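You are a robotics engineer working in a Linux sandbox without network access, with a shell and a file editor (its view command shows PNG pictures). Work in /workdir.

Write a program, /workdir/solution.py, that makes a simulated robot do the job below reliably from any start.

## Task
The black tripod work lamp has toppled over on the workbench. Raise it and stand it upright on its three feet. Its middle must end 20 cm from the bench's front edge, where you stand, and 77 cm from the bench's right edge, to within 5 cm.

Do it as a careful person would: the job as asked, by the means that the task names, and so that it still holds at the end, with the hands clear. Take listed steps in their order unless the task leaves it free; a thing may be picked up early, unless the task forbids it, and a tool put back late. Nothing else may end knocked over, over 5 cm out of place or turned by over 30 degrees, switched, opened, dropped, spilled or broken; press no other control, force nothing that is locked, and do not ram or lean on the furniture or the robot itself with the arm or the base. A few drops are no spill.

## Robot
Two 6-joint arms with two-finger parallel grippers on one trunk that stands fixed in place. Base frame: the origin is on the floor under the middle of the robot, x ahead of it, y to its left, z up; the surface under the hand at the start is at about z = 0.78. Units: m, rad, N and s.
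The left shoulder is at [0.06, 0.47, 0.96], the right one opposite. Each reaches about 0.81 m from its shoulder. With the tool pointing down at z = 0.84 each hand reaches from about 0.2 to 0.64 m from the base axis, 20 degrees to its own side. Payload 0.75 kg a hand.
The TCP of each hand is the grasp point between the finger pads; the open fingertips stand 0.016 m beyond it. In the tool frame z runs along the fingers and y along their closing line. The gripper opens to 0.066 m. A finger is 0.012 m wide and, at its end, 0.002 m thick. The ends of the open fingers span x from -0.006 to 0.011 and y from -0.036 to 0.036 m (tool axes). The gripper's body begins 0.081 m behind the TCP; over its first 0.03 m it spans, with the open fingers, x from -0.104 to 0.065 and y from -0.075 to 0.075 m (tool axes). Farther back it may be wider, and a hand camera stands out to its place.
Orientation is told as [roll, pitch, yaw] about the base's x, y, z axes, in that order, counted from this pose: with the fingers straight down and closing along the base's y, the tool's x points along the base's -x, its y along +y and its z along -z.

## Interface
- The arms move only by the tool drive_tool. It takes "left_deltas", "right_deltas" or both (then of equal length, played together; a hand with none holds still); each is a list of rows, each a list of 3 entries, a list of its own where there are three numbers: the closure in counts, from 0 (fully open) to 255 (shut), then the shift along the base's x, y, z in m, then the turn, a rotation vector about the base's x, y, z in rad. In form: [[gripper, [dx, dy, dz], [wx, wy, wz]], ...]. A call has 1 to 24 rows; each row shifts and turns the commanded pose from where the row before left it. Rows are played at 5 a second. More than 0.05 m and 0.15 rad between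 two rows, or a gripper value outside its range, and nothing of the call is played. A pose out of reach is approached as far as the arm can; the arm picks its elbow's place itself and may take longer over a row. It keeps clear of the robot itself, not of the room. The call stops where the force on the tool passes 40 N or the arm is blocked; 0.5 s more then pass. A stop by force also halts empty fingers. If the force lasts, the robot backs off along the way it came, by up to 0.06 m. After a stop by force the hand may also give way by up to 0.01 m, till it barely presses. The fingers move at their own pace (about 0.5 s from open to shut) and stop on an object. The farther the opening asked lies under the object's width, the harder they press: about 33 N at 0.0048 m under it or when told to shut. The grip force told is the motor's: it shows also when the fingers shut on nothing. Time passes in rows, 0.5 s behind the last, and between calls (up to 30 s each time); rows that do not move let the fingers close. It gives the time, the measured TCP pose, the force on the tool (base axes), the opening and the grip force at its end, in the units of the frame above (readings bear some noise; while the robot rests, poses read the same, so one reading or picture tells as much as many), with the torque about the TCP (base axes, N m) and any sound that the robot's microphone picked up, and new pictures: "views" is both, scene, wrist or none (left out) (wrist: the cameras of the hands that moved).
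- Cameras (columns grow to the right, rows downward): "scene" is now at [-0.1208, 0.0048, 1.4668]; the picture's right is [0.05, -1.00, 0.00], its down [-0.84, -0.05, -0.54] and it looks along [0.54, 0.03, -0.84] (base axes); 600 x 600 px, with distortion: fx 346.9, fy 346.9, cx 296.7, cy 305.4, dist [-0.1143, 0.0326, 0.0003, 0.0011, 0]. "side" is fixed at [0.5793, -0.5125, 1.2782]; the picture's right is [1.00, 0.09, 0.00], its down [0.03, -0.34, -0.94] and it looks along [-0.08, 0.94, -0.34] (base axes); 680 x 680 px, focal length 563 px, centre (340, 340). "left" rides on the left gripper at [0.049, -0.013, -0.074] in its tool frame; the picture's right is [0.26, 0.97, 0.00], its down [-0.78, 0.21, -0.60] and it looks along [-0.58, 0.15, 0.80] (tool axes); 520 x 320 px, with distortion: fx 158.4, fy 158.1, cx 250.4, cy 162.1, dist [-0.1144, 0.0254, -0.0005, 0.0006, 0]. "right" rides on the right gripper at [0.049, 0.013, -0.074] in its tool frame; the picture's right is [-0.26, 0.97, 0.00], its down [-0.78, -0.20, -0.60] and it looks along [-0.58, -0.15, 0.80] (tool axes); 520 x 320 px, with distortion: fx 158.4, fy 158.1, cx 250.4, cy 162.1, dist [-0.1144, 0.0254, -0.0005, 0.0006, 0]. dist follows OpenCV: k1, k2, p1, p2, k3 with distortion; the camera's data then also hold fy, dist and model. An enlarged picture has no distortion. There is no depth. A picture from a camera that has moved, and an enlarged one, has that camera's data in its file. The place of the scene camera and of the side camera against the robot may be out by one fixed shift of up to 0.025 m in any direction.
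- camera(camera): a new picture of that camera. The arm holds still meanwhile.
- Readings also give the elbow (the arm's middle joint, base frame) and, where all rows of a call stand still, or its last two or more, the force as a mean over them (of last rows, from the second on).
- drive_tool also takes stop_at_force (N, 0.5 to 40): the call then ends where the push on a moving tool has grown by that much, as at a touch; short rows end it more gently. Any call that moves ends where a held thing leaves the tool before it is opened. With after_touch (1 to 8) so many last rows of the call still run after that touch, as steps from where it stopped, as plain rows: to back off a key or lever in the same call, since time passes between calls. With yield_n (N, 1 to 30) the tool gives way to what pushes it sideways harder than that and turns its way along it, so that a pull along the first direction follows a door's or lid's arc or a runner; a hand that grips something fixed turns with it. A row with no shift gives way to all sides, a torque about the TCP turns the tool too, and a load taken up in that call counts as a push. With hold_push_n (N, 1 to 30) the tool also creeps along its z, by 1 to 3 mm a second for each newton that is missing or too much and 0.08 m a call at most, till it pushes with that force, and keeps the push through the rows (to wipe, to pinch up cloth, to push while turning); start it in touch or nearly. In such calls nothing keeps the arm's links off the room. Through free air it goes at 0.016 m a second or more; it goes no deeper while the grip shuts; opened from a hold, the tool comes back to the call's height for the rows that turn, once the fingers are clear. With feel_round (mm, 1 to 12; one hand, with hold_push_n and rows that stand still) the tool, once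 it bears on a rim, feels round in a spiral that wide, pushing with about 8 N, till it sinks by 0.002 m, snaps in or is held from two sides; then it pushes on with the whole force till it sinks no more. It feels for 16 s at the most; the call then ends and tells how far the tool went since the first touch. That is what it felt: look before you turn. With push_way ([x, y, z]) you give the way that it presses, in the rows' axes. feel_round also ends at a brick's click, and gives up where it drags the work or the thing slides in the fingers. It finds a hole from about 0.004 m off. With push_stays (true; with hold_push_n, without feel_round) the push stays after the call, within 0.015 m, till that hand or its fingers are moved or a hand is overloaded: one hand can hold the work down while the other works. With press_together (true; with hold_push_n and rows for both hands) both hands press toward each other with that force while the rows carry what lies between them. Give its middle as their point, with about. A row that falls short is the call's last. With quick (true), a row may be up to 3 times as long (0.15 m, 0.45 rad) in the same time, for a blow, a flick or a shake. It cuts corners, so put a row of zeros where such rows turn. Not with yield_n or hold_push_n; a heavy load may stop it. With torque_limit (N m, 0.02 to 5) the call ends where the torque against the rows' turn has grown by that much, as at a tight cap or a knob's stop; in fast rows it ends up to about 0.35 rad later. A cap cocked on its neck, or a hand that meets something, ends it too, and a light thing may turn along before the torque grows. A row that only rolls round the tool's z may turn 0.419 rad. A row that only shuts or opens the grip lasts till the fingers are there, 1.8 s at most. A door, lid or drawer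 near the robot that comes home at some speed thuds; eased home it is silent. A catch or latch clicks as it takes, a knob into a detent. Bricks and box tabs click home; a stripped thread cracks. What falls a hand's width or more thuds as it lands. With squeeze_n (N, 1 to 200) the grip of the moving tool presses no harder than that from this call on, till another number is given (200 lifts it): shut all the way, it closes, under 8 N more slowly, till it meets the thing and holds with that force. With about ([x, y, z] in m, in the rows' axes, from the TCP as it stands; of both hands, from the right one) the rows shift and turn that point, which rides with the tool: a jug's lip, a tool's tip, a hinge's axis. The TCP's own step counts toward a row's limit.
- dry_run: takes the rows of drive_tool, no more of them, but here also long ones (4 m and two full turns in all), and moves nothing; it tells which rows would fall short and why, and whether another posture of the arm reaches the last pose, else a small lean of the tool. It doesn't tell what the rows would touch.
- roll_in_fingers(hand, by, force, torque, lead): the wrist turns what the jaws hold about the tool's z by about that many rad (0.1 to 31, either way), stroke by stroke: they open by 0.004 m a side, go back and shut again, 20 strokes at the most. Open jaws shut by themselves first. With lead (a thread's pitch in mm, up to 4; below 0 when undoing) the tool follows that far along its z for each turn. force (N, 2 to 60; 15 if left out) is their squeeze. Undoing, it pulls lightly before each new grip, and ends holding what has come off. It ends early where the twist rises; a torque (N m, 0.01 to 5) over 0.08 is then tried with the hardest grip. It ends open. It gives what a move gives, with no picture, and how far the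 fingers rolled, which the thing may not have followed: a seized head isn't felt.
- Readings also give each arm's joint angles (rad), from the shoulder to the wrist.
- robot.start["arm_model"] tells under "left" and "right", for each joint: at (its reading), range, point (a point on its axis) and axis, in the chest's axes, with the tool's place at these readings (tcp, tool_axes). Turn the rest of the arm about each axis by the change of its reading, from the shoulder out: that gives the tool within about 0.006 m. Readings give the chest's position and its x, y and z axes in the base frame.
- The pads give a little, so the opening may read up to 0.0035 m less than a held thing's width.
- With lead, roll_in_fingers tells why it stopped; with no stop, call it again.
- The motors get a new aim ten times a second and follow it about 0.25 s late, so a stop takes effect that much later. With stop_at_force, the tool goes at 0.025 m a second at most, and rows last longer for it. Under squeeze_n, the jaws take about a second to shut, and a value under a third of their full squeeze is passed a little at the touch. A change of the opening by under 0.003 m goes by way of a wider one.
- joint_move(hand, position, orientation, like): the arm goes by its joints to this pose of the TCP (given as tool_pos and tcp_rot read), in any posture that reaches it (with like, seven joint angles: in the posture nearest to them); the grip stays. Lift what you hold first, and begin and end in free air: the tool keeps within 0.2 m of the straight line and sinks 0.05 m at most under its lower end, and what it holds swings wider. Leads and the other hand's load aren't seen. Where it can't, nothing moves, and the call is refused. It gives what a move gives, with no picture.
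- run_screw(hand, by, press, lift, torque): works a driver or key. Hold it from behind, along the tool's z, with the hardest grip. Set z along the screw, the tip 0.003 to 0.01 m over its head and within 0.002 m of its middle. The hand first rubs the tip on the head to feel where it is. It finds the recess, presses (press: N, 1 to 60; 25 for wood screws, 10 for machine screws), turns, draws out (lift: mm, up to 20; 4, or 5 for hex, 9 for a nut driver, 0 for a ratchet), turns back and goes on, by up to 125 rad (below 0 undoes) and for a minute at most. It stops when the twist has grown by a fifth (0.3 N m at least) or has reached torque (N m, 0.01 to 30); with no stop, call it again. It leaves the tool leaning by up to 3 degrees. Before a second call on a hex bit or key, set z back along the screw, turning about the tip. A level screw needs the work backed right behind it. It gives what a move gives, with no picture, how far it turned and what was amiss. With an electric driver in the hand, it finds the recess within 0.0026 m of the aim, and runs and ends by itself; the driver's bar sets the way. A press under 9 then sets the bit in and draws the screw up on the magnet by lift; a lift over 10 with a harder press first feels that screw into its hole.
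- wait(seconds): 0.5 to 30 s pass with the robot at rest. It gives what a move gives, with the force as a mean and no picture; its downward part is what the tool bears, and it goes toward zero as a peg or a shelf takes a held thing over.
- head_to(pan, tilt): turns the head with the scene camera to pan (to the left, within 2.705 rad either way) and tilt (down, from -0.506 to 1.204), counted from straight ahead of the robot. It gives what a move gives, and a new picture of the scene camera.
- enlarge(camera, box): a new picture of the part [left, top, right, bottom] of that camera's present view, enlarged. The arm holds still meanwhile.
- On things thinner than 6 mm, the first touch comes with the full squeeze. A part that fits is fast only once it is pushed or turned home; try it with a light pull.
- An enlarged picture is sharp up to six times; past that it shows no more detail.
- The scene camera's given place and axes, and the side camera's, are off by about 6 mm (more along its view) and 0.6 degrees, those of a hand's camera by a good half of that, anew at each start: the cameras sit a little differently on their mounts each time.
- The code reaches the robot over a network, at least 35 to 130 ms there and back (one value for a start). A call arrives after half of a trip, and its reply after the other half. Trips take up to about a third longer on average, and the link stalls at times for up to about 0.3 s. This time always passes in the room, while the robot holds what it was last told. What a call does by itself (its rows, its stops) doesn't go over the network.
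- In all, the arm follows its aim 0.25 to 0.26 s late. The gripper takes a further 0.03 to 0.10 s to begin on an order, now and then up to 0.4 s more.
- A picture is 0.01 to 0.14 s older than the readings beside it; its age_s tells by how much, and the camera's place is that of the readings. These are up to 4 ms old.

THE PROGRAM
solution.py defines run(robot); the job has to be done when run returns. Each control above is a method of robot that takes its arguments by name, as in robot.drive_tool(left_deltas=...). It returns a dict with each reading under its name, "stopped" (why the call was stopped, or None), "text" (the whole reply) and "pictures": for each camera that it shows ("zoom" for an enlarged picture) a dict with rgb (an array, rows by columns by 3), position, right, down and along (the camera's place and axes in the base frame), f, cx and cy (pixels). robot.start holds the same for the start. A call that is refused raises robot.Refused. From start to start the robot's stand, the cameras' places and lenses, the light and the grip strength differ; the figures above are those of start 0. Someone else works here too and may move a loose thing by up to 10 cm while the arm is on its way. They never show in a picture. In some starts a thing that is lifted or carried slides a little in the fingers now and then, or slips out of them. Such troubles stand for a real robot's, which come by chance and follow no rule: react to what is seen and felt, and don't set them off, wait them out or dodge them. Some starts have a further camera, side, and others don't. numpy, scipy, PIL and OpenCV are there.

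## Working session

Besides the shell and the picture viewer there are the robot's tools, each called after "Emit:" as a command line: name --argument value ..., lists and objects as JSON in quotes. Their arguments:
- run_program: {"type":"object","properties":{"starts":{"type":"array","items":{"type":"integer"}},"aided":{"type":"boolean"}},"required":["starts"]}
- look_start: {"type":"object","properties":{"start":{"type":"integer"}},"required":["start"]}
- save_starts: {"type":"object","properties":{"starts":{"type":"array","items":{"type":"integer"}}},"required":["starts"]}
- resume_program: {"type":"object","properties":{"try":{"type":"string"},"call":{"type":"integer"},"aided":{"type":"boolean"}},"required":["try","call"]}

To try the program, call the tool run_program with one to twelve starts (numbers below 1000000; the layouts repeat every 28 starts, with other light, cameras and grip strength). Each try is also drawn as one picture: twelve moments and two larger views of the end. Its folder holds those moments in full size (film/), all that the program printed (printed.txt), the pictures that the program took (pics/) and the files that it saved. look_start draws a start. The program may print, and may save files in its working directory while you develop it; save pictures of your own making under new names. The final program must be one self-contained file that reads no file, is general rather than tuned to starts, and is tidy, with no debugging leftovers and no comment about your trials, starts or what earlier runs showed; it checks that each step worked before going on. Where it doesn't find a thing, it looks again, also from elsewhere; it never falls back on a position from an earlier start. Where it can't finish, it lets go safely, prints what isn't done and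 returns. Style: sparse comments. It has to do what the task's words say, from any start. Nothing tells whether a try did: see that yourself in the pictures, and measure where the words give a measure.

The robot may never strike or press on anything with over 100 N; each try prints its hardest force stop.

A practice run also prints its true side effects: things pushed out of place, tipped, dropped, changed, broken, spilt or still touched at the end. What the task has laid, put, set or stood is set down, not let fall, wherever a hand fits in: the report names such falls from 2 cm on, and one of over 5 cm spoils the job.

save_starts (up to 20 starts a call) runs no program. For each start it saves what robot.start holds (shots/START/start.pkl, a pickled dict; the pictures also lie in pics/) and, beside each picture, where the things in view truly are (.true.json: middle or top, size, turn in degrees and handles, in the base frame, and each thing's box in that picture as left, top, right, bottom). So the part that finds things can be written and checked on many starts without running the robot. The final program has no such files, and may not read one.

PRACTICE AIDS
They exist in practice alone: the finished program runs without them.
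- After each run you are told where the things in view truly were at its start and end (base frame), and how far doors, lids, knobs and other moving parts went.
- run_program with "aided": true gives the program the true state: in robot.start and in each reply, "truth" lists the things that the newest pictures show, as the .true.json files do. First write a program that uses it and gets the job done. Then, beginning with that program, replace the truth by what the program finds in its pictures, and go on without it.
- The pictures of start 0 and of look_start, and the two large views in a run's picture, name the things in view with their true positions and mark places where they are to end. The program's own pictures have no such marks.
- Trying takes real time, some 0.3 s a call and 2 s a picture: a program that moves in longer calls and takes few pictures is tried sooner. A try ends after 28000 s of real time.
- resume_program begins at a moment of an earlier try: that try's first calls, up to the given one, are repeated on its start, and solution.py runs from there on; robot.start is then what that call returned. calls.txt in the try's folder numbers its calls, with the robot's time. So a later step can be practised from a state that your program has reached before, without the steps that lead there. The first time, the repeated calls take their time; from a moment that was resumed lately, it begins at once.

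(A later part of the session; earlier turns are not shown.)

Emit:
run_program --starts '[1,3,5,9,10,11]' --aided true

```text
start 1: the program ran to its end; ended at 232 s after 138 calls; force stops 0; side effects: none; picture: runs/011_start1/film.png
truly, at the start (base frame, m): tripod work lamp middle [0.525, 0.194, 0.856], turned 1.0 degrees; bench front edge top [0.33, 0.2, 0.78], turned -90.0 degrees; box of nitrile gloves middle [0.33, -0.28, 0.813], turned -90.0 degrees; brown cordless drill middle [0.586, -0.186, 0.916], turned 25.0 degrees; drill clutch ring middle [0.652, -0.156, 0.978], turned to 60.0 degrees (shut 0.0, open 120.0); drill chuck middle [0.681, -0.142, 0.978], turned to 0.0 degrees (shut 0.0, open 360.0); work lamp head middle [0.551, 0.396, 0.83], turned to -0.0 degrees (shut 0.0, open 50.0); brown-band battery middle [0.605, -0.177, 0.811], turned 25.0 degrees
truly, at the end (base frame, m): tripod work lamp middle [0.345, 0.109, 0.943], turned 145.0 degrees; bench front edge top [0.33, 0.2, 0.78], turned -90.0 degrees; yellow lamp switch middle [0.374, 0.129, 1.182], turned to -12.0 degrees (shut -12.0, open 12.0); work lamp head middle [0.373, 0.128, 1.145], turned to 0.8 degrees (shut 0.0, open 50.0); box of nitrile gloves middle [0.33, -0.28, 0.813], turned -90.0 degrees; new belt middle [0.525, 0.6, 0.786]
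truly, parts that move: drill clutch ring turns from 0 (shut) to 120 (open) degrees: 60 at the start, 60 to 60 on the way, 60 at the end; drill chuck turns from 0 (shut) to 360 (open) degrees: 0 at the start, 0 to 0 on the way, 0 at the end; work lamp head turns from 0 (shut) to 50 (open) degrees: -0 at the start, -0 to 0.8 on the way, 0.8 at the end; worn bristle barrel turns from 0 (shut) to 360 (open) degrees: -0 at the start, -0 to -0 on the way, -0 at the end; white height cam turns from 0 (shut) to 180 (open) degrees: 0 at the start, 0 to 0 on the way, 0 at the end; east vacuum wheel turns from 0 (shut) to 360 (open) degrees: 0 at the start, 0 to 0 on the way, 0 at the end; yellow direction slider slides from -5 (shut) to 5 (open) mm: 0 at the start, 0 to 0 on the way, 0 at the end; drill trigger slides from 0 (shut) to 8 (open) mm: -0 at the start, -0 to -0 on the way, -0 at the end
Done: the lamp stands 0.4 cm from its place.

start 3: the program ran to its end; ended at 79 s after 49 calls; force stops 0; side effects: none; picture: runs/011_start3/film.png
truly, at the start (base frame, m): tripod work lamp middle [0.575, 0.244, 0.856], turned 1.0 degrees; bench front edge top [0.38, 0.25, 0.78], turned -90.0 degrees; box of nitrile gloves middle [0.38, -0.23, 0.813], turned -90.0 degrees; spare screw middle [0.634, -0.46, 0.787], turned 43.0 degrees; spare screw middle [0.639, -0.436, 0.787], turned -23.0 degrees; spare screw middle [0.641, -0.413, 0.787], turned -89.0 degrees; red screw tray middle [0.65, -0.44, 0.79], turned -96.0 degrees; spare screw middle [0.665, -0.445, 0.787], turned 178.0 degrees; spare screw middle [0.66, -0.417, 0.787], turned 111.0 degrees; brown cordless drill middle [0.636, -0.136, 0.916], turned 25.0 degrees; yellow direction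 slider middle [0.659, -0.126, 0.951], slid to 0.0 (shut -0.005, open 0.005)
truly, at the end (base frame, m): tripod work lamp middle [0.435, 0.16, 0.943], turned 146.0 degrees; bench front edge top [0.38, 0.25, 0.78], turned -90.0 degrees; work lamp head middle [0.463, 0.18, 1.145], turned to 1.2 degrees (shut 0.0, open 50.0); yellow lamp switch middle [0.464, 0.18, 1.182], turned to -12.0 degrees (shut -12.0, open 12.0); box of nitrile gloves middle [0.38, -0.23, 0.813], turned -90.0 degrees
truly, parts that move: yellow direction slider slides from -5 (shut) to 5 (open) mm: 0 at the start, 0 to 0 on the way, 0 at the end; work lamp head turns from 0 (shut) to 50 (open) degrees: -0 at the start, -0 to 1.2 on the way, 1.2 at the end; worn bristle barrel turns from 0 (shut) to 360 (open) degrees: -0 at the start, -0 to -0 on the way, -0 at the end; white height cam turns from 0 (shut) to 180 (open) degrees: 0 at the start, 0 to 0 on the way, 0 at the end; east vacuum wheel turns from 0 (shut) to 360 (open) degrees: 0 at the start, 0 to 0 on the way, 0 at the end; drill trigger slides from 0 (shut) to 8 (open) mm: -0 at the start, -0 to -0 on the way, -0 at the end; drill clutch ring turns from 0 (shut) to 120 (open) degrees: 60 at the start, 60 to 60 on the way, 60 at the end; drill chuck turns from 0 (shut) to 360 (open) degrees: 0 at the start, 0 to 0 on the way, 0 at the end
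Done: the lamp stands 0.6 cm from its place.

start 5: the program ran to its end; ended at 147 s after 81 calls; force stops 0; side effects: none; picture: runs/011_start5/film.png
truly, at the start (base frame, m): tripod work lamp middle [0.575, 0.194, 0.856], turned 1.0 degrees; bench front edge top [0.38, 0.2, 0.78], turned -90.0 degrees; box of nitrile gloves middle [0.38, -0.28, 0.813], turned -90.0 degrees; brown cordless drill middle [0.636, -0.186, 0.916], turned 25.0 degrees; work lamp head middle [0.602, 0.396, 0.83], turned to -0.0 degrees (shut 0.0, open 50.0); drill clutch ring middle [0.702, -0.156, 0.978], turned to 60.0 degrees (shut 0.0, open 120.0)
truly, at the end (base frame, m): tripod work lamp middle [0.444, 0.107, 0.943], turned 166.0 degrees; bench front edge top [0.38, 0.2, 0.78], turned -90.0 degrees; yellow lamp switch middle [0.464, 0.137, 1.182], turned to -12.0 degrees (shut -12.0, open 12.0); work lamp head middle [0.463, 0.136, 1.145], turned to 0.8 degrees (shut 0.0, open 50.0); box of nitrile gloves middle [0.38, -0.28, 0.813], turned -90.0 degrees
truly, parts that move: work lamp head turns from 0 (shut) to 50 (open) degrees: -0 at the start, -0 to 1.1 on the way, 0.8 at the end; drill clutch ring turns from 0 (shut) to 120 (open) degrees: 60 at the start, 60 to 60 on the way, 60 at the end; worn bristle barrel turns from 0 (shut) to 360 (open) degrees: -0 at the start, -0 to -0 on the way, -0 at the end; white height cam turns from 0 (shut) to 180 (open) degrees: 0 at the start, 0 to 0 on the way, 0 at the end; east vacuum wheel turns from 0 (shut) to 360 (open) degrees: 0 at the start, 0 to 0 on the way, 0 at the end; drill chuck turns from 0 (shut) to 360 (open) degrees: 0 at the start, 0 to 0 on the way, 0 at the end; drill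 trigger slides from 0 (shut) to 8 (open) mm: -0 at the start, -0 to -0 on the way, -0 at the end; yellow direction slider slides from -5 (shut) to 5 (open) mm: 0 at the start, 0 to 0 on the way, 0 at the end
Trying again: the left arm was stopped or fell short.
Trying again: the hand's camera does not show the lamp where it was.
Done: the lamp stands 0.9 cm from its place.

start 9: the program ran to its end; ended at 77 s after 46 calls; force stops 0; side effects: none; picture: runs/011_start9/film.png
truly, at the start (base frame, m): tripod work lamp middle [0.575, 0.244, 0.856], turned 1.0 degrees; bench front edge top [0.38, 0.25, 0.78], turned -90.0 degrees; box of nitrile gloves middle [0.38, -0.23, 0.813], turned -90.0 degrees; brown cordless drill middle [0.636, -0.136, 0.916], turned 25.0 degrees; drill clutch ring middle [0.702, -0.106, 0.978], turned to 60.0 degrees (shut 0.0, open 120.0)
truly, at the end (base frame, m): tripod work lamp middle [0.433, 0.155, 0.943], turned 155.0 degrees; bench front edge top [0.38, 0.25, 0.78], turned -90.0 degrees; yellow lamp switch middle [0.457, 0.18, 1.182], turned to -12.0 degrees (shut -12.0, open 12.0); work lamp head middle [0.457, 0.179, 1.145], turned to 0.3 degrees (shut 0.0, open 50.0); box of nitrile gloves middle [0.38, -0.23, 0.813], turned -90.0 degrees
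truly, parts that move: drill clutch ring turns from 0 (shut) to 120 (open) degrees: 60 at the start, 60 to 60 on the way, 60 at the end; work lamp head turns from 0 (shut) to 50 (open) degrees: -0 at the start, -0 to 0.3 on the way, 0.3 at the end; worn bristle barrel turns from 0 (shut) to 360 (open) degrees: -0 at the start, -0 to -0 on the way, -0 at the end; white height cam turns from 0 (shut) to 180 (open) degrees: 0 at the start, 0 to 0 on the way, 0 at the end; east vacuum wheel turns from 0 (shut) to 360 (open) degrees: 0 at the start, 0 to 0 on the way, 0 at the end; drill chuck turns from 0 (shut) to 360 (open) degrees: 0 at the start, 0 to 0 on the way, 0 at the end; yellow direction slider slides from -5 (shut) to 5 (open) mm: 0 at the start, 0 to 0 on the way, 0 at the end; drill trigger slides from 0 (shut) to 8 (open) mm: -0 at the start, -0 to -0 on the way, -0 at the end
Done: the lamp stands 0.2 cm from its place.

start 10: the program ran to its end; ended at 78 s after 47 calls; force stops 0; side effects: none; picture: runs/011_start10/film.png
truly, at the start (base frame, m): tripod work lamp middle [0.525, 0.194, 0.856], turned 1.0 degrees; bench front edge top [0.33, 0.2, 0.78], turned -90.0 degrees; box of nitrile gloves middle [0.33, -0.28, 0.813], turned -90.0 degrees; brown cordless drill middle [0.586, -0.186, 0.916], turned 25.0 degrees; drill clutch ring middle [0.652, -0.156, 0.978], turned to 60.0 degrees (shut 0.0, open 120.0); drill chuck middle [0.681, -0.142, 0.978], turned to 0.0 degrees (shut 0.0, open 360.0); work lamp head middle [0.552, 0.396, 0.83], turned to -0.0 degrees (shut 0.0, open 50.0); brown-band battery middle [0.605, -0.178, 0.811], turned 25.0 degrees
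truly, at the end (base frame, m): tripod work lamp middle [0.37, 0.11, 0.943], turned 143.0 degrees; bench front edge top [0.33, 0.2, 0.78], turned -90.0 degrees; yellow lamp switch middle [0.399, 0.129, 1.182], turned to -12.0 degrees (shut -12.0, open 12.0); work lamp head middle [0.399, 0.129, 1.145], turned to 0.3 degrees (shut 0.0, open 50.0); box of nitrile gloves middle [0.33, -0.28, 0.813], turned -90.0 degrees; new belt middle [0.525, 0.6, 0.786]
truly, parts that move: drill clutch ring turns from 0 (shut) to 120 (open) degrees: 60 at the start, 60 to 60 on the way, 60 at the end; drill chuck turns from 0 (shut) to 360 (open) degrees: 0 at the start, 0 to 0 on the way, 0 at the end; work lamp head turns from 0 (shut) to 50 (open) degrees: -0 at the start, -0 to 0.3 on the way, 0.3 at the end; worn bristle barrel turns from 0 (shut) to 360 (open) degrees: -0 at the start, -0 to -0 on the way, -0 at the end; white height cam turns from 0 (shut) to 180 (open) degrees: 0 at the start, 0 to 0 on the way, 0 at the end; east vacuum wheel turns from 0 (shut) to 360 (open) degrees: 0 at the start, 0 to 0 on the way, 0 at the end; yellow direction slider slides from -5 (shut) to 5 (open) mm: 0 at the start, 0 to 0 on the way, 0 at the end; drill trigger slides from 0 (shut) to 8 (open) mm: -0 at the start, -0 to -0 on the way, -0 at the end
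Done: the lamp stands 0.2 cm from its place.

start 11: the program ran to its end; ended at 76 s after 46 calls; force stops 0; side effects: none; picture: runs/011_start11/film.png
truly, at the start (base frame, m): tripod work lamp middle [0.575, 0.194, 0.856], turned 1.0 degrees; bench front edge top [0.38, 0.2, 0.78], turned -90.0 degrees; box of nitrile gloves middle [0.38, -0.28, 0.813], turned -90.0 degrees; work lamp head middle [0.602, 0.396, 0.83], turned to -0.0 degrees (shut 0.0, open 50.0); brown cordless drill middle [0.636, -0.186, 0.916], turned 25.0 degrees; yellow lamp switch middle [0.612, 0.431, 0.825], turned to -12.0 degrees (shut -12.0, open 12.0); yellow direction slider middle [0.659, -0.176, 0.951], slid to 0.0 (shut -0.005, open 0.005); drill trigger middle [0.673, -0.17, 0.934], slid to -0.0 (shut 0.0, open 0.008); drill clutch ring middle [0.702, -0.156, 0.978], turned to 60.0 degrees (shut 0.0, open 120.0)
truly, at the end (base frame, m): tripod work lamp middle [0.435, 0.114, 0.943], turned 146.0 degrees; bench front edge top [0.38, 0.2, 0.78], turned -90.0 degrees; yellow lamp switch middle [0.464, 0.134, 1.182], turned to -12.0 degrees (shut -12.0, open 12.0); work lamp head middle [0.463, 0.134, 1.145], turned to 0.7 degrees (shut 0.0, open 50.0); box of nitrile gloves middle [0.38, -0.28, 0.813], turned -90.0 degrees
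truly, parts that move: work lamp head turns from 0 (shut) to 50 (open) degrees: -0 at the start, -0 to 0.7 on the way, 0.7 at the end; yellow lamp switch turns from -12 (shut) to 12 (open) degrees: -12 at the start, -12 to -12 on the way, -12 at the end; yellow direction slider slides from -5 (shut) to 5 (open) mm: 0 at the start, 0 to 0 on the way, 0 at the end; drill trigger slides from 0 (shut) to 8 (open) mm: -0 at the start, -0 to -0 on the way, -0 at the end; drill clutch ring turns from 0 (shut) to 120 (open) degrees: 60 at the start, 60 to 60 on the way, 60 at the end; worn bristle barrel turns from 0 (shut) to 360 (open) degrees: -0 at the start, -0 to -0 on the way, -0 at the end; white height cam turns from 0 (shut) to 180 (open) degrees: 0 at the start, 0 to 0 on the way, 0 at the end; east vacuum wheel turns from 0 (shut) to 360 (open) degrees: 0 at the start, 0 to 0 on the way, 0 at the end
Done: the lamp stands 0.6 cm from its place.
```

```bash
cd /workdir && ls && wc -l src/*.py && cat lg.sh && ./lg.sh 011_start1 | head -150
```

```text
ba.pkl
ba.py
bench0.pkl
dev.py
exp1.py
exp_common.py
fits.pkl
lg.sh
mont.py
pics
runs
shape.py
shots
solution.py
src
src_v1
start0
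t1.py
t2.py
t3.py
t4.py
t5.py
t6.py
t7.py
t8.py
t9.py
tab.py
tri.py
v
  155 src/a_geom.py
  207 src/b_vision.py
   81 src/c_bench.py
  152 src/d_arm.py
  126 src/e_plan.py
  257 src/f_job.py
  978 total
#!/bin/bash
cat runs/$1/log.txt | cut -c1-175 | sed 's/   truth {.centre.: /   T /; s/, .foot_top_z.*//; s/np.float64//g; s/array//g'
  t 1.8 l [0.328 0.5   1.161] err [-2. -0.  1.] [-0.  0. -0.] lead [ 2.  0. -1.] [ 0. -0.  0.] F [-10.   0. -11.] w 0.0658 q [-0.1 -0.2  1.5  0.   1.9 -0.1] 
  t 5.0 r [ 0.329 -0.5    1.167] err [-1.  0.  7.] [1. 0. 0.] lead [ 1. -0. -7.] [-1. -0. -0.] F [-11.   1. -12.] w 0.0664 q [-0.1 -0.2  1.5  0.   1.9 -0.1] 
   T [0.525, 0.194, 0.856], 'yaw': 1.0, 'tilt': 98
look [1.  0.8 0.8 0.7 0.8 1.  1.  0.7 0.6] 7.4 hub [0.509 0.229 0.855] d [-2. -0.  2.] [-0.  0.  0.] lean 98.1 nod 0.0 low 0.783
bench 0.783299908891975 (([ 0.9999983 , -0.00184329]), (0.19021844892758855)) (([0.0013591 , 0.99999908]), (-0.6640718852577931)) [0.39041339 0.1
miss inf
plan ('left', 4) [ 0.44 -0.27 -0.86] -1.0 [ 0.05 -1.   -0.  ] [[0.31, 0.26], [0.33, -0.04], [0.58, 0.12]]
  way 24 0.097 0.24
  t 17.1 l [0.448 0.273 0.983] err [2. 3. 3.] [ 1. -0.  0.] lead [ 0. -3. -3.] [-1.  0. -0.] F [2. 0. 6.] w 0.0658 q [ 0.5 -0.   2.   0.   0.7  1.7] 
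   T [0.525, 0.194, 0.856], 'yaw': 1.0, 'tilt': 98
look [1.  0.8 0.9 0.7 0.8 1.  1.  0.6 0.3] 7.1 hub [0.509 0.229 0.855] d [ 0.  0. -0.] [-0.  0. -0.] lean 98.1 nod 0.0 low -0.0
 wrist [0.  0.  0.  0.  0.  1.  1.  0.8 1. ] 3.7 off [-12.  16. 152.] [-1. -0. -2.]
  t 21.0 l [0.464 0.269 0.921] err [-2. -2. -0.] [-0.  0. -0.] lead [ 2. -1. -3.] [-1.  0. -0.] F [ 1. -1.  5.] w 0.0658 q [0.4 0.1 2.  0.1 0.5 1.7] 
 wrist [0.  0.  0.  0.  0.  0.9 1.  0.5 0.9] 3.2 off [-2. -5. 90.] [ 1.  0. -0.]
  t 23.2 l [0.484 0.261 0.88 ] err [-3.  2. -3.] [0. 1. 0.] lead [ 6. -3.  0.] [-1. -1. -1.] F [-11.   5.   3.] w 0.0658 q [0.4 0.3 1.9 0.1 0.4 1.7] 
 wrist [0.  0.  0.  0.  0.  0.1 1.  0.  0.8] 1.9 off [ 3. -8. 43.] [1. 0. 0.]
  t 24.9 l [0.501 0.252 0.858] err [-0.  1. -1.] [-0. -0. -0.] lead [ 6. -4.  2.] [-1. -0. -1.] F [-11.   6.   2.] w 0.0658 q [0.4 0.4 1.9 0.1 0.4 1.7] 
 wrist [0.  0.  0.  0.  0.  0.  0.9 0.1 0.7] 1.7 off [ 1. -2. 15.] [-0. -0.  0.]
  t 26.4 l [0.51  0.246 0.847] err [0. 0. 0.] [-0. -0. -0.] lead [ 5. -4.  2.] [-1. -0. -1.] F [-12.   6.   3.] w 0.0658 q [0.4 0.4 1.9 0.1 0.3 1.7] 
 wrist [0.  0.  0.  0.  0.  0.  0.8 0.1 0.8] 1.8 off [ 0. -1. -1.] [-0. -0. -0.]
  t 28.7 l [0.511 0.246 0.846] err [ 1. -1. -1.] [-0.  0.  0.] lead [ 4. -3.  2.] [-1. -0. -1.] F [-6.  4.  4.] w 0.0399 q [0.4 0.4 1.9 0.1 0.3 1.7] 
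   T [0.527, 0.194, 0.856], 'yaw': 1.0, 'tilt': 98
look [1.  0.8 1.  0.7 0.8 1.  0.3 0.1 0.5] 6.2 hub [0.511 0.229 0.855] d [ 2. -1.  0.] [ 0. -0. -0.] lean 98.1 nod 0.0 low 0.0
 shift [ 0.0021 -0.0159  0.0095]
  t 31.2 l [0.505 0.233 0.861] err [ -8.   3. -31.] [1. 3. 0.] lead [12. -7. 34.] [-2. -4. -1.] F [ -0.   1. -18.] w 0.0398 q [0.4 0.4 1.8 0.1 0.5 1.7] 
   T [0.519, 0.197, 0.864], 'yaw': 0.0, 'tilt': 98
look [1.  0.9 1.  0.6 0.8 1.  0.3 0.3 0.6] 6.5 hub [0.504 0.232 0.864] d [0. 0. 0.] [-1. -2.  0.] lean 97.9 nod 0.0 low 0.004
  t 33.6 l [0.507 0.231 0.897] err [ 2. -2. -0.] [-0. -0. -0.] lead [10. -5. 34.] [-2. -4. -0.] F [  1.  -0. -17.] w 0.0398 q [0.4 0.3 1.8 0.1 0.6 1.7] 
   T [0.522, 0.195, 0.901], 'yaw': -1.0, 'tilt': 98
look [1.  1.  1.  0.1 0.6 1.  0.3 0.1 0.6] 5.6 hub [0.506 0.23  0.9  ] d [0. 0. 0.] [-0.  0.  0.] lean 97.9 nod 0.0 low 0.04
  t 37.6 l [0.467 0.182 0.911] err [2. 2. 1.] [-1.  1. -1.] lead [ 8. -7. 32.] [-3. -3. -0.] F [  1.   0. -15.] w 0.0398 q [0.5 0.3 1.8 0.4 0.6 1. ] 
   T [0.452, 0.144, 0.91], 'yaw': -45.0, 'tilt': 92
look [1.  1.  1.  1.  1.  1.  0.5 0.  0. ] 6.5 hub [0.466 0.184 0.913] d [ 1.  2. -1.] [ 1. -1.  1.] lean 92.3 nod 0.0 low 0.036
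  t 41.7 l [0.435 0.139 0.971] err [ 4. -2.  1.] [-1.  2. -1.] lead [ 4. -5. 31.] [-2. -3. -0.] F [  3.  -2. -15.] w 0.0398 q [0.6 0.2 1.8 0.3 0.7 0.5] 
   T [0.394, 0.116, 0.959], 'yaw': -117.0, 'tilt': 74
look [1.  1.  1.  0.3 1.  1.  0.2 0.  0.4] 5.9 hub [0.433 0.142 0.974] d [-2.  1.  1.] [ 1. -1.  1.] lean 74.6 nod 0.0 low 0.039
  t 45.5 l [0.417 0.113 1.039] err [ 5. -5.  5.] [-1.  1. -2.] lead [-1.  1. 26.] [-2. -2.  1.] F [ 15. -10.  -7.] w 0.0398 q [ 0.6  0.   1.9  0.9  0.6 -0.7] 
   T [0.372, 0.115, 1.005], 'yaw': -175.0, 'tilt': 43
look [1.  1.  0.9 0.8 1.  0.6 0.3 0.2 0.6] 6.3 hub [0.417 0.123 1.039] d [ 1.  6. -2.] [ 2. -1.  2.] lean 43.3 nod 0.0 low 0.039
  t 50.5 l [0.393 0.11  1.038] err [-5.  2. 15.] [-1.  1. -1.] lead [ 4. -2. 11.] [-2. -1.  1.] F [-13.   4.  -4.] w 0.0398 q [ 0.4  0.3  2.   1.9  1.3 -2.3] 
   T [0.358, 0.113, 0.981], 'yaw': 144.0, 'tilt': 2
look [1.  1.  0.6 1.  1.  0.1 0.3 0.2 0.3] 5.6 hub [0.391 0.119 1.026] d [-8.  1. -9.] [ 4. -0.  0.] lean 2.3 nod 0.0 low 0.035
  t 52.5 l [0.406 0.106 1.022] err [-0. -0. -1.] [-0. -0.  0.] lead [ 4. -2. 12.] [-2. -1.  1.] F [-13.   4.  -2.] w 0.0398 q [ 0.4  0.4  2.   1.9  1.3 -2.4] 
   T [0.371, 0.108, 0.965], 'yaw': 145.0, 'tilt': 0
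look [1.  1.  0.7 1.  1.  0.1 0.3 0.2 0.3] 5.7 hub [0.404 0.115 1.009] d [-0.  0. -1.] [ 0.  0. -0.] lean 0.1 nod 0.0 low 0.023
  t 54.8 l [0.408 0.106 1.011] err [ 2. -1.  3.] [-0. -0. -0.] lead [ 2. -1.  8.] [-1. -1.  1.] F [-2.  2. -1.] w 0.0398 q [ 0.4  0.4  2.   1.9  1.3 -2.4] 
  t 55.8 l [0.409 0.106 1.005] err [ 1. -0.  1.] [ 0. -0.  0.] lead [ 2. -1.  7.] [-1. -1.  1.] F [ 0. -0. -1.] w 0.0398 q [ 0.4  0.4  2.   1.9  1.3 -2.5] 
  t 57.0 l [0.41  0.106 1.002] err [1. 0. 4.] [-1.  0.  0.] lead [ 1. -1.  3.] [-1. -1.  1.] F [-2.  0.  3.] w 0.0398 q [ 0.4  0.4  2.   1.9  1.3 -2.5] 
  t 58.2 l [0.411 0.106 1.001] err [ 1. -0.  6.] [-1.  0.  0.] lead [-0. -1. -3.] [ 0. -1.  0.] F [ 1. -2.  8.] w 0.0398 q [ 0.4  0.4  2.   2.   1.3 -2.5] 
  t 59.3 l [0.412 0.106 1.001] err [1. 0. 7.] [-1.  0.  0.] lead [ -1.  -1. -10.] [ 1. -1. -0.] F [-2. -1. 10.] w 0.0398 q [ 0.4  0.4  2.   2.   1.4 -2.5] 
  t 60.5 l [0.412 0.106 1.001] err [0. 0. 7.] [-1. -0. -0.] lead [ -2.  -1. -17.] [ 2. -1. -0.] F [-4. -0. 16.] w 0.0398 q [ 0.4  0.4  2.   2.   1.4 -2.5] 
  t 61.5 l [0.411 0.106 1.   ] err [-1.  0. -0.] [-0.  0. -0.] lead [ 0. -0.  0.] [ 0. -0.  0.] F [-3. -4.  3.] w 0.0398 q [ 0.4  0.4  2.   2.   1.4 -2.5] 
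   T [0.375, 0.107, 0.943], 'yaw': 145.0, 'tilt': 0
look [1.  1.  0.8 1.  1.  0.1 0.4 0.2 0.4] 5.9 hub [0.409 0.114 0.986] d [-1.  0. -0.] [ 4.  0. -0.] lean 0.2 nod 0.0 low 0.0
  t 63.2 l [0.411 0.106 1.   ] err [-0.  0.  0.] [-0.  0. -0.] lead [ 0. -0.  0.] [ 0. -0.  0.] F [-6. -2.  2.] w 0.0398 q [ 0.4  0.4  2.   2.   1.4 -2.5] 
  t 64.8 l [0.41  0.107 1.   ] err [-1.  1. -1.] [ 0.  1. -0.] lead [ 1. -1.  1.] [-0. -1.  1.] F [-4.  0.  3.] w 0.0659 q [ 0.4  0.4  2.   2.   1.4 -2.5] 
  t 67.3 l [0.413 0.215 0.994] err [ 4. -0. -7.] [-0.  1.  0.] lead [-2. -1.  8.] [ 0. -2.  0.] F [12. -3. -8.] w 0.0659 q [ 0.1  0.4  2.1  1.8  1.6 -2.5] 
   T [0.375, 0.107, 0.943], 'yaw': 145.0, 'tilt': 0
look [1.  0.9 0.9 1.  1.  0.1 0.7 0.2 0.4] 6.2 hub [0.408 0.114 0.986] d [-0.  0.  0.] [-0.  0. -0.] lean 0.2 nod 0.0 low 0.0
  way 31 0.09 0.32
  t 74.4 l [0.418 0.561 1.34 ] err [ 86.  77. 171.] [ 14. -71. -39.] lead [-7. -6.  0.] [ 1. -0.  1.] F [ 9.  5. 10.] w 0.0659 q [-0.7 -0.3  1.4  0.9  1.2 -1.4] 
  t 78.3 l [0.329 0.486 1.18 ] err [-3.  2. 10.] [-0. -0. -2.] lead [ 0. -3. -2.] [ 1.  0. -0.] F [-10.  -1. -12.] w 0.0659 q [-0.1 -0.2  1.5  0.   1.9 -0.2] 
   T [0.375, 0.107, 0.943], 'yaw': 145.0, 'tilt': 0
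look [0.9 1.  1.  0.1 1.  1.  0.7 0.4 0.1] 6.2 hub [0.409 0.114 0.986] d [ 1.  1. -1.] [-0.  0. -0.] lean 0.3 nod 5.0 low -0.0
miss 0.030202738217544656
plan ('left', 19) [-0.21 -0.98  0.  ] 1.0 [-0.22 -0.98  0.  ] [[0.56, 0.1], [0.3, 0.23], [0.31, -0.06]]
  way 20 0.057 0.47
  t 91.3 l [0.406 0.465 1.218] err [-35. 207. 231.] [ 31. -62.  -0.] lead [-5. -7.  8.] [ 1. -2. -1.] F [ 0.  1. -6.] w 0.0659 q [-0.5  0.   1.3  1.   2.   0.5] 
  t 94.7 l [0.44  0.258 0.989] err [-1.  0.  2.] [ 1. -1. -0.] lead [ 1. -3. -4.] [-1.  1. -0.] F [2. 1. 4.] w 0.0659 q [0.  0.5 1.8 1.4 1.7 0.8] 
   T [0.375, 0.107, 0.943], 'yaw': 145.0, 'tilt': 0
look [0.9 1.  0.9 0.1 1.  1.  0.6 0.4 0.1] 6.0 hub [0.409 0.114 0.986] d [-0.  0.  0.] [ 0. -0.  0.] lean 0.2 nod 5.0 low -0.0
 wrist [0.  1.  1.  0.  1.  0.1 0.8 0.  0. ] 3.9 off [ 17.  -2. 152.] [-0.  3. -2.]
  t 98.5 l [0.429 0.198 0.993] err [ 0.  1. -8.] [ 0.  2. -0.] lead [ 1. -4.  4.] [-1. -1. -0.] F [ 3.  0. -1.] w 0.0659 q [0.2 0.5 1.8 1.5 1.7 0.8] 
 wrist [0.1 1.  1.  0.  1.  0.  0.6 0.  0. ] 3.7 off [ 6. -0. 90.] [ 0. -0.  2.]
  t 100.5 l [0.42  0.154 0.993] err [ 1. -1. -7.] [0. 1. 0.] lead [-0. -3. 12.] [-1. -2. -0.] F [12. -1. -7.] w 0.0659 q [0.3 0.5 1.8 1.6 1.6 0.8] 
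 wrist [0.  0.  1.  0.  0.9 0.  0.6 0.  0. ] 2.5 off [ 5. -0. 46.] [ 0. -0.  1.]
  t 102.5 l [0.412 0.124 0.996] err [-1.  1. -4.] [1. 0. 0.] lead [ 1. -4. 15.] [-2. -3. -0.] F [-0.  1. -8.] w 0.0659 q [0.3 0.5 1.8 1.7 1.5 0.8] 
 wrist [0.  0.  0.  0.  0.9 0.  0.6 0.  0. ] 1.5 off [ 4. -2. 15.] [-0.  1.  1.]
  t 104.2 l [0.41  0.109 1.004] err [-1. -0.  4.] [-0. -1.  0.] lead [ 2. -4. 11.] [-2. -2. -0.] F [-4.  3. -4.] w 0.0659 q [0.4 0.5 1.8 1.7 1.5 0.8] 
 wrist [0.  0.  0.  0.4 0.  0.  0.8 0.  0. ] 1.2 off [-6. -1. -0.] [ 1. -1. -2.]
  t 105.5 l [0.412 0.108 1.003] err [ 1. -1.  4.] [-0. -1.  0.] lead [ 0. -3.  7.] [-1. -1. -0.] F [-3.  3. -1.] w 0.0659 q [0.4 0.5 1.8 1.7 1.5 0.9] 
 wrist [0.  0.  0.  0.5 0.  0.  0.7 0.  0. ] 1.2 off [-5.  1. -0.] [ 1. -1. -1.]
  t 106.8 l [0.412 0.108 1.   ] err [ 1. -0.  1.] [-0. -0. -0.] lead [-1. -2.  5.] [-1. -1. -0.] F [ 8. -2. -2.] w 0.0659 q [0.4 0.5 1.8 1.7 1.5 0.9] 
 wrist [0.  0.  0.  0.5 0.  0.  0.7 0.  0. ] 1.2 off [-1.  1. -0.] [ 1. -1. -2.]
  t 109.1 l [0.41  0.108 0.999] err [-1. -0. -1.] [-0. -0.  0.] lead [ 0. -2.  6.] [-1. -1. -0.] F [ 7. -1.  0.] w 0.0401 q [0.4 0.5 1.8 1.7 1.5 0.9] 
   T [0.376, 0.107, 0.943], 'yaw': 145.0, 'tilt': 0
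look [0.9 1.  1.  0.2 1.  1.  0.3 0.4 0.1] 5.9 hub [0.41  0.114 0.986] d [ 1. -0. -0.] [0. 0. 0.] lean 0.3 nod 5.0 low -0.0
 shift [ 0.0007 -0.0129 -0.002 ]
  t 111.5 l [0.409 0.11  1.005] err [  0.  -1. -23.] [ 2.  3. -0.] lead [ 0. -2. 29.] [-3. -4.  0.] F [ -0.   0. -16.] w 0.0399 q [0.4 0.5 1.8 1.7 1.5 1. ] 
   T [0.374, 0.108, 0.962], 'yaw': 145.0, 'tilt': 4
look [ 0.1  1.   1.   0.   1.   1.   0.4  0.5 -0.1] 4.8 hub [0.41  0.114 1.004] d [0. 0. 1.] [-1.  0.  0.] lean 3.7 nod 5.0 low 0.008
  t 113.6 l [0.41  0.11  1.037] err [ 1. -1.  0.] [ 0. -0.  0.] lead [-1. -1. 29.] [-3. -4. -0.] F [  0.  -1. -16.] w 0.0399 q [0.4 0.4 1.8 1.7 1.4 1.1] 
   T [0.376, 0.107, 0.995], 'yaw': 145.0, 'tilt': 4
look [ 0.7  1.   1.   0.   1.   1.   0.3  0.1 -0.1] 5.0 hub [0.412 0.113 1.037] d [ 1. -0.  0.] [-0.  0. -0.] lean 3.7 nod 5.0 low 0.04
  t 116.4 l [0.403 0.106 1.035] err [ 0.  1. 14.] [-0. -2. -0.] lead [-1. -2. 15.] [-3. -2.  0.] F [ 8. -2. -6.] w 0.0399 q [0.4 0.4 1.8 1.7 1.4 0.9] 
   T [0.372, 0.102, 0.99], 'yaw': 144.0, 'tilt': 2
look [ 0.9  1.   1.   0.1  1.   1.   0.3  0.2 -0.1] 5.4 hub [0.405 0.109 1.034] d [ 0.  0. -1.] [ 0.  0. -0.] lean 1.7 nod 5.0 low 0.045
  t 119.0 l [0.396 0.098 1.028] err [-2.  0.  7.] [-0. -1.  0.] lead [ 1. -3.  8.] [-3. -1.  0.] F [ 2.  0. -2.] w 0.0399 q [0.4 0.4 1.8 1.7 1.4 0.9] 
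   T [0.365, 0.094, 0.983], 'yaw': 145.0, 'tilt': 1
look [ 0.6  1.   1.   0.   1.   1.   0.3  0.4 -0.1] 5.2 hub [0.398 0.102 1.027] d [-0.  0.  0.] [ 0. -0. -0.] lean 1.0 nod 5.0 low 0.04
  t 121.5 l [0.395 0.092 1.021] err [ 1.  1. -0.] [-0. -0.  0.] lead [ 1. -4.  8.] [-2. -1. -0.] F [ 4. -0. -2.] w 0.0399 q [0.4 0.4 1.8 1.7 1.4 0.9] 
   T [0.362, 0.088, 0.977], 'yaw': 145.0, 'tilt': 0
look [ 0.6  1.   1.   0.   1.   1.   0.4  0.5 -0.1] 5.2 hub [0.396 0.096 1.02 ] d [-1. -0.  0.] [-0.  0. -0.] lean 0.2 nod 5.0 low 0.034
  t 124.1 l [0.39  0.085 1.02 ] err [-0.  0. -1.] [-0.  0.  0.] lead [ 1. -4. 10.] [-2. -1. -0.] F [ 4. -0. -3.] w 0.0399 q [0.4 0.4 1.8 1.7 1.4 0.9] 
   T [0.358, 0.081, 0.975], 'yaw': 145.0, 'tilt': 0
look [ 0.4  1.   1.   0.   1.   1.   0.4  0.5 -0.1] 5.2 hub [0.391 0.089 1.019] d [-0.  0.  0.] [-0.  0.  0.] lean 0.3 nod 5.0 low 0.033
  t 126.0 l [0.39  0.084 1.013] err [-1. -1.  2.] [0. 0. 0.] lead [ 2. -3.  7.] [-2. -1. -0.] F [-5.  2. -2.] w 0.0399 q [0.4 0.4 1.8 1.7 1.4 0.9] 
   T [0.358, 0.081, 0.968], 'yaw': 145.0, 'tilt': 0
look [ 0.4  1.   1.   0.   1.   1.   0.4  0.5 -0.1] 5.1 hub [0.391 0.088 1.013] d [-0.  0.  0.] [ 0. -0.  0.] lean 0.2 nod 5.0 low 0.027
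  t 128.8 l [0.39  0.084 0.995] err [0. 0. 1.] [-0. -0. -0.] lead [ 1. -3.  7.] [-2. -0. -0.] F [ 2. -2. -2.] w 0.0399 q [0.4 0.5 1.8 1.7 1.4 0.8] 
  t 129.9 l [0.39  0.085 0.989] err [0. 0. 1.] [-0.  0.  0.] lead [ 1. -3.  6.] [-2. -1. -0.] F [ 2. -0. -1.] w 0.0399 q [0.4 0.5 1.8 1.7 1.4 0.8] 
  t 131.1 l [0.391 0.084 0.988] err [ 1. -0.  6.] [-1.  0.  0.] lead [ 0. -3.  0.] [-2. -1. -1.] F [-1.  1.  3.] w 0.0399 q [0.4 0.5 1.8 1.7 1.4 0.8] 
  t 132.3 l [0.391 0.084 0.988] err [0. 0. 7.] [-1. -0.  0.] lead [ 0. -3. -7.] [-1. -1. -1.] F [-1.  1.  8.] w 0.0399 q [0.4 0.5 1.8 1.8 1.4 0.8] 
  t 133.5 l [0.392 0.084 0.988] err [0. 0. 7.] [-1.  0.  0.] lead [  0.  -3. -14.] [ 0. -1. -1.] F [-3.  3. 14.] w 0.0399 q [0.4 0.5 1.8 1.8 1.4 0.8] 
  t 134.5 l [0.391 0.084 0.988] err [-0. -0. -0.] [0. 0. 0.] lead [0. 0. 0.] [-0. -0. -0.] F [14. -9. -1.] w 0.0399 q [0.4 0.5 1.8 1.8 1.4 0.8] 
   T [0.358, 0.081, 0.943], 'yaw': 145.0, 'tilt': 0
look [ 0.6  1.   1.   0.   1.   1.   0.4  0.5 -0.1] 5.4 hub [0.391 0.088 0.986] d [-0. -0. -1.] [ 2.  0. -1.] lean 0.2 nod 5.0 low 0.0
  t 136.2 l [0.391 0.084 0.988] err [ 0. -0.  0.] [0. 0. 0.] lead [0. 0. 0.] [-0. -0. -0.] F [12. -9.  0.] w 0.0399 q [0.4 0.5 1.8 1.8 1.4 0.8] 
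  t 137.8 l [0.39  0.086 0.983] err [-1.  2. -5.] [1. 1. 0.] lead [ 1. -1.  5.] [-1. -1. -1.] F [ 7. -3. -3.] w 0.066 q [0.4 0.5 1.9 1.8 1.4 0.8] 
  t 140.4 l [0.415 0.191 0.992] err [ 2. -1. -4.] [-0.  1.  0.] lead [-1. -0.  9.] [-1. -2. -1.] F [11. -3. -7.] w 0.066 q [0.2 0.5 1.9 1.6 1.6 0.8] 
   T [0.358, 0.081, 0.943], 'yaw': 145.0, 'tilt': 0
look [ 0.7  1.   1.   0.   1.   1.   0.5  0.5 -0.1] 5.6 hub [0.391 0.088 0.986] d [-0.  0.  0.] [-0. -0. -0.] lean 0.2 nod 5.0 low 0.001
  way 21 0.088 0.23
  t 148.1 l [0.377 0.458 1.342] err [ 46. -29. 184.] [-40. -41.  33.] lead [-8. -4.  4.] [ 1. -2.  0.] F [ 0.  1. -6.] w 0.066 q [-0.4 -0.4  1.2  0.7  1.5  0.4] 
  t 152.2 l [0.331 0.489 1.175] err [ 0.  1. 16.] [-0. -0. -2.] lead [-1. -2. -8.] [ 1.  1. -1.] F [0. 2. 4.] w 0.066 q [-0.1 -0.2  1.4  0.   1.9 -0.1] 
   T [0.358, 0.081, 0.943], 'yaw': 145.0, 'tilt': 0
look [ 1.   0.7  1.   1.   0.   1.   0.6  0.1 -0. ] 5.3 hub [0.391 0.088 0.986] d [ 3. -2. -3.] [1. 1. 0.] lean 0.2 nod 0.0 low 0.001
miss 0.029922477404285528
plan ('left', 37) [-0.21 -0.98  0.  ] 1.0 [-0.21 -0.98 -0.  ] [[0.3, -0.04], [0.55, 0.12], [0.28, 0.26]]
  way 19 0.057 0.43
  t 172.1 l [0.431 0.239 1.015] err [ 8.  8. 27.] [  3. -11.  -2.] lead [-1. -3. -4.] [-1.  0. -1.] F [ 2. -1.  4.] w 0.066 q [0.1 0.4 1.8 1.4 1.7 0.8] 
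  t 173.1 l [0.423 0.232 0.985] err [ 0.  1. -3.] [ 0. -1. -0.] lead [-1. -2. -4.] [-1.  0. -1.] F [2. 0. 4.] w 0.066 q [0.1 0.5 1.9 1.5 1.7 0.8] 
   T [0.358, 0.081, 0.943], 'yaw': 145.0, 'tilt': 0
look [ 1.   0.7  1.   1.   0.   1.   0.6  0.1 -0. ] 5.3 hub [0.391 0.088 0.986] d [-0.  0.  0.] [-0. -0. -0.] lean 0.2 nod 0.0 low 0.001
 wrist [1.  0.  1.  0.  0.4 1.  0.8 0.  0. ] 4.1 off [ 10.   1. 150.] [-1.  2. -3.]
  t 177.2 l [0.409 0.175 0.99 ] err [-1.  1. -0.] [-0.  0. -0.] lead [ 0. -3. -4.] [-1.  0. -0.] F [2. 1. 5.] w 0.066 q [0.2 0.5 1.9 1.6 1.6 0.8] 
 wrist [1.  0.  1.  0.  0.  1.  0.6 0.  0. ] 3.6 off [-3. -3. 91.] [ 0. -1.  0.]
  t 179.1 l [0.399 0.13  0.986] err [-2.  0. -3.] [ 0.  1. -0.] lead [ 2. -4. -1.] [-1. -1.  0.] F [-11.   5.   3.] w 0.066 q [0.3 0.5 1.9 1.7 1.5 0.8] 
 wrist [0.6 0.  0.  0.  0.  1.  0.6 0.  0. ] 2.2 off [ 1. -3. 45.] [ 1. -0.  1.]
  t 181.1 l [0.394 0.1   0.988] err [-0.  0. -1.] [0. 0. 0.] lead [ 2. -4.  0.] [-2. -1. -0.] F [-10.   5.   3.] w 0.066 q [0.4 0.5 1.8 1.7 1.5 0.8] 
 wrist [0.  0.  0.  0.  0.  0.8 0.6 0.  0. ] 1.4 off [-0. -1. 16.] [-1.  0.  1.]
  t 182.8 l [0.392 0.084 0.989] err [ 0. -1.  1.] [-0. -0.  0.] lead [ 2. -3. -1.] [-1. -1. -1.] F [-10.   6.   4.] w 0.066 q [0.4 0.5 1.8 1.7 1.4 0.8] 
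 wrist [0.  0.  0.  0.  0.4 0.  0.7 0.  0. ] 1.1 off [-2. -0. -2.] [ 1. -1. -2.]
   T [0.358, 0.081, 0.943], 'yaw': 145.0, 'tilt': 0
look [ 1.   0.7  1.   1.   0.   1.   0.6  0.1 -0. ] 5.3 hub [0.391 0.088 0.986] d [ 0. -0. -0.] [0. 0. 0.] lean 0.2 nod 0.0 low 0.001
  t 186.2 l [0.392 0.083 0.988] err [-0. -1. -1.] [-0. -0. -0.] lead [ 2. -2.  0.] [-1. -1. -0.] F [-2.  3.  2.] w 0.0396 q [0.4 0.5 1.8 1.7 1.4 0.8] 
   T [0.359, 0.08, 0.943], 'yaw': 145.0, 'tilt': 0
look [ 1.   0.6  1.   1.   0.   1.   0.4  0.1 -0. ] 5.2 hub [0.393 0.087 0.986] d [ 1. -0. -0.] [-0.  0.  0.] lean 0.2 nod 0.0 low 0.0
 shift [ 0.0005 -0.0114 -0.0019]
  t 188.8 l [0.393 0.084 0.998] err [  1.  -1. -30.] [ 2.  3. -0.] lead [ 1. -2. 30.] [-3. -4. -0.] F [ -0.  -0. -16.] w 0.0396 q [0.4 0.5 1.8 1.7 1.4 0.9] 
```

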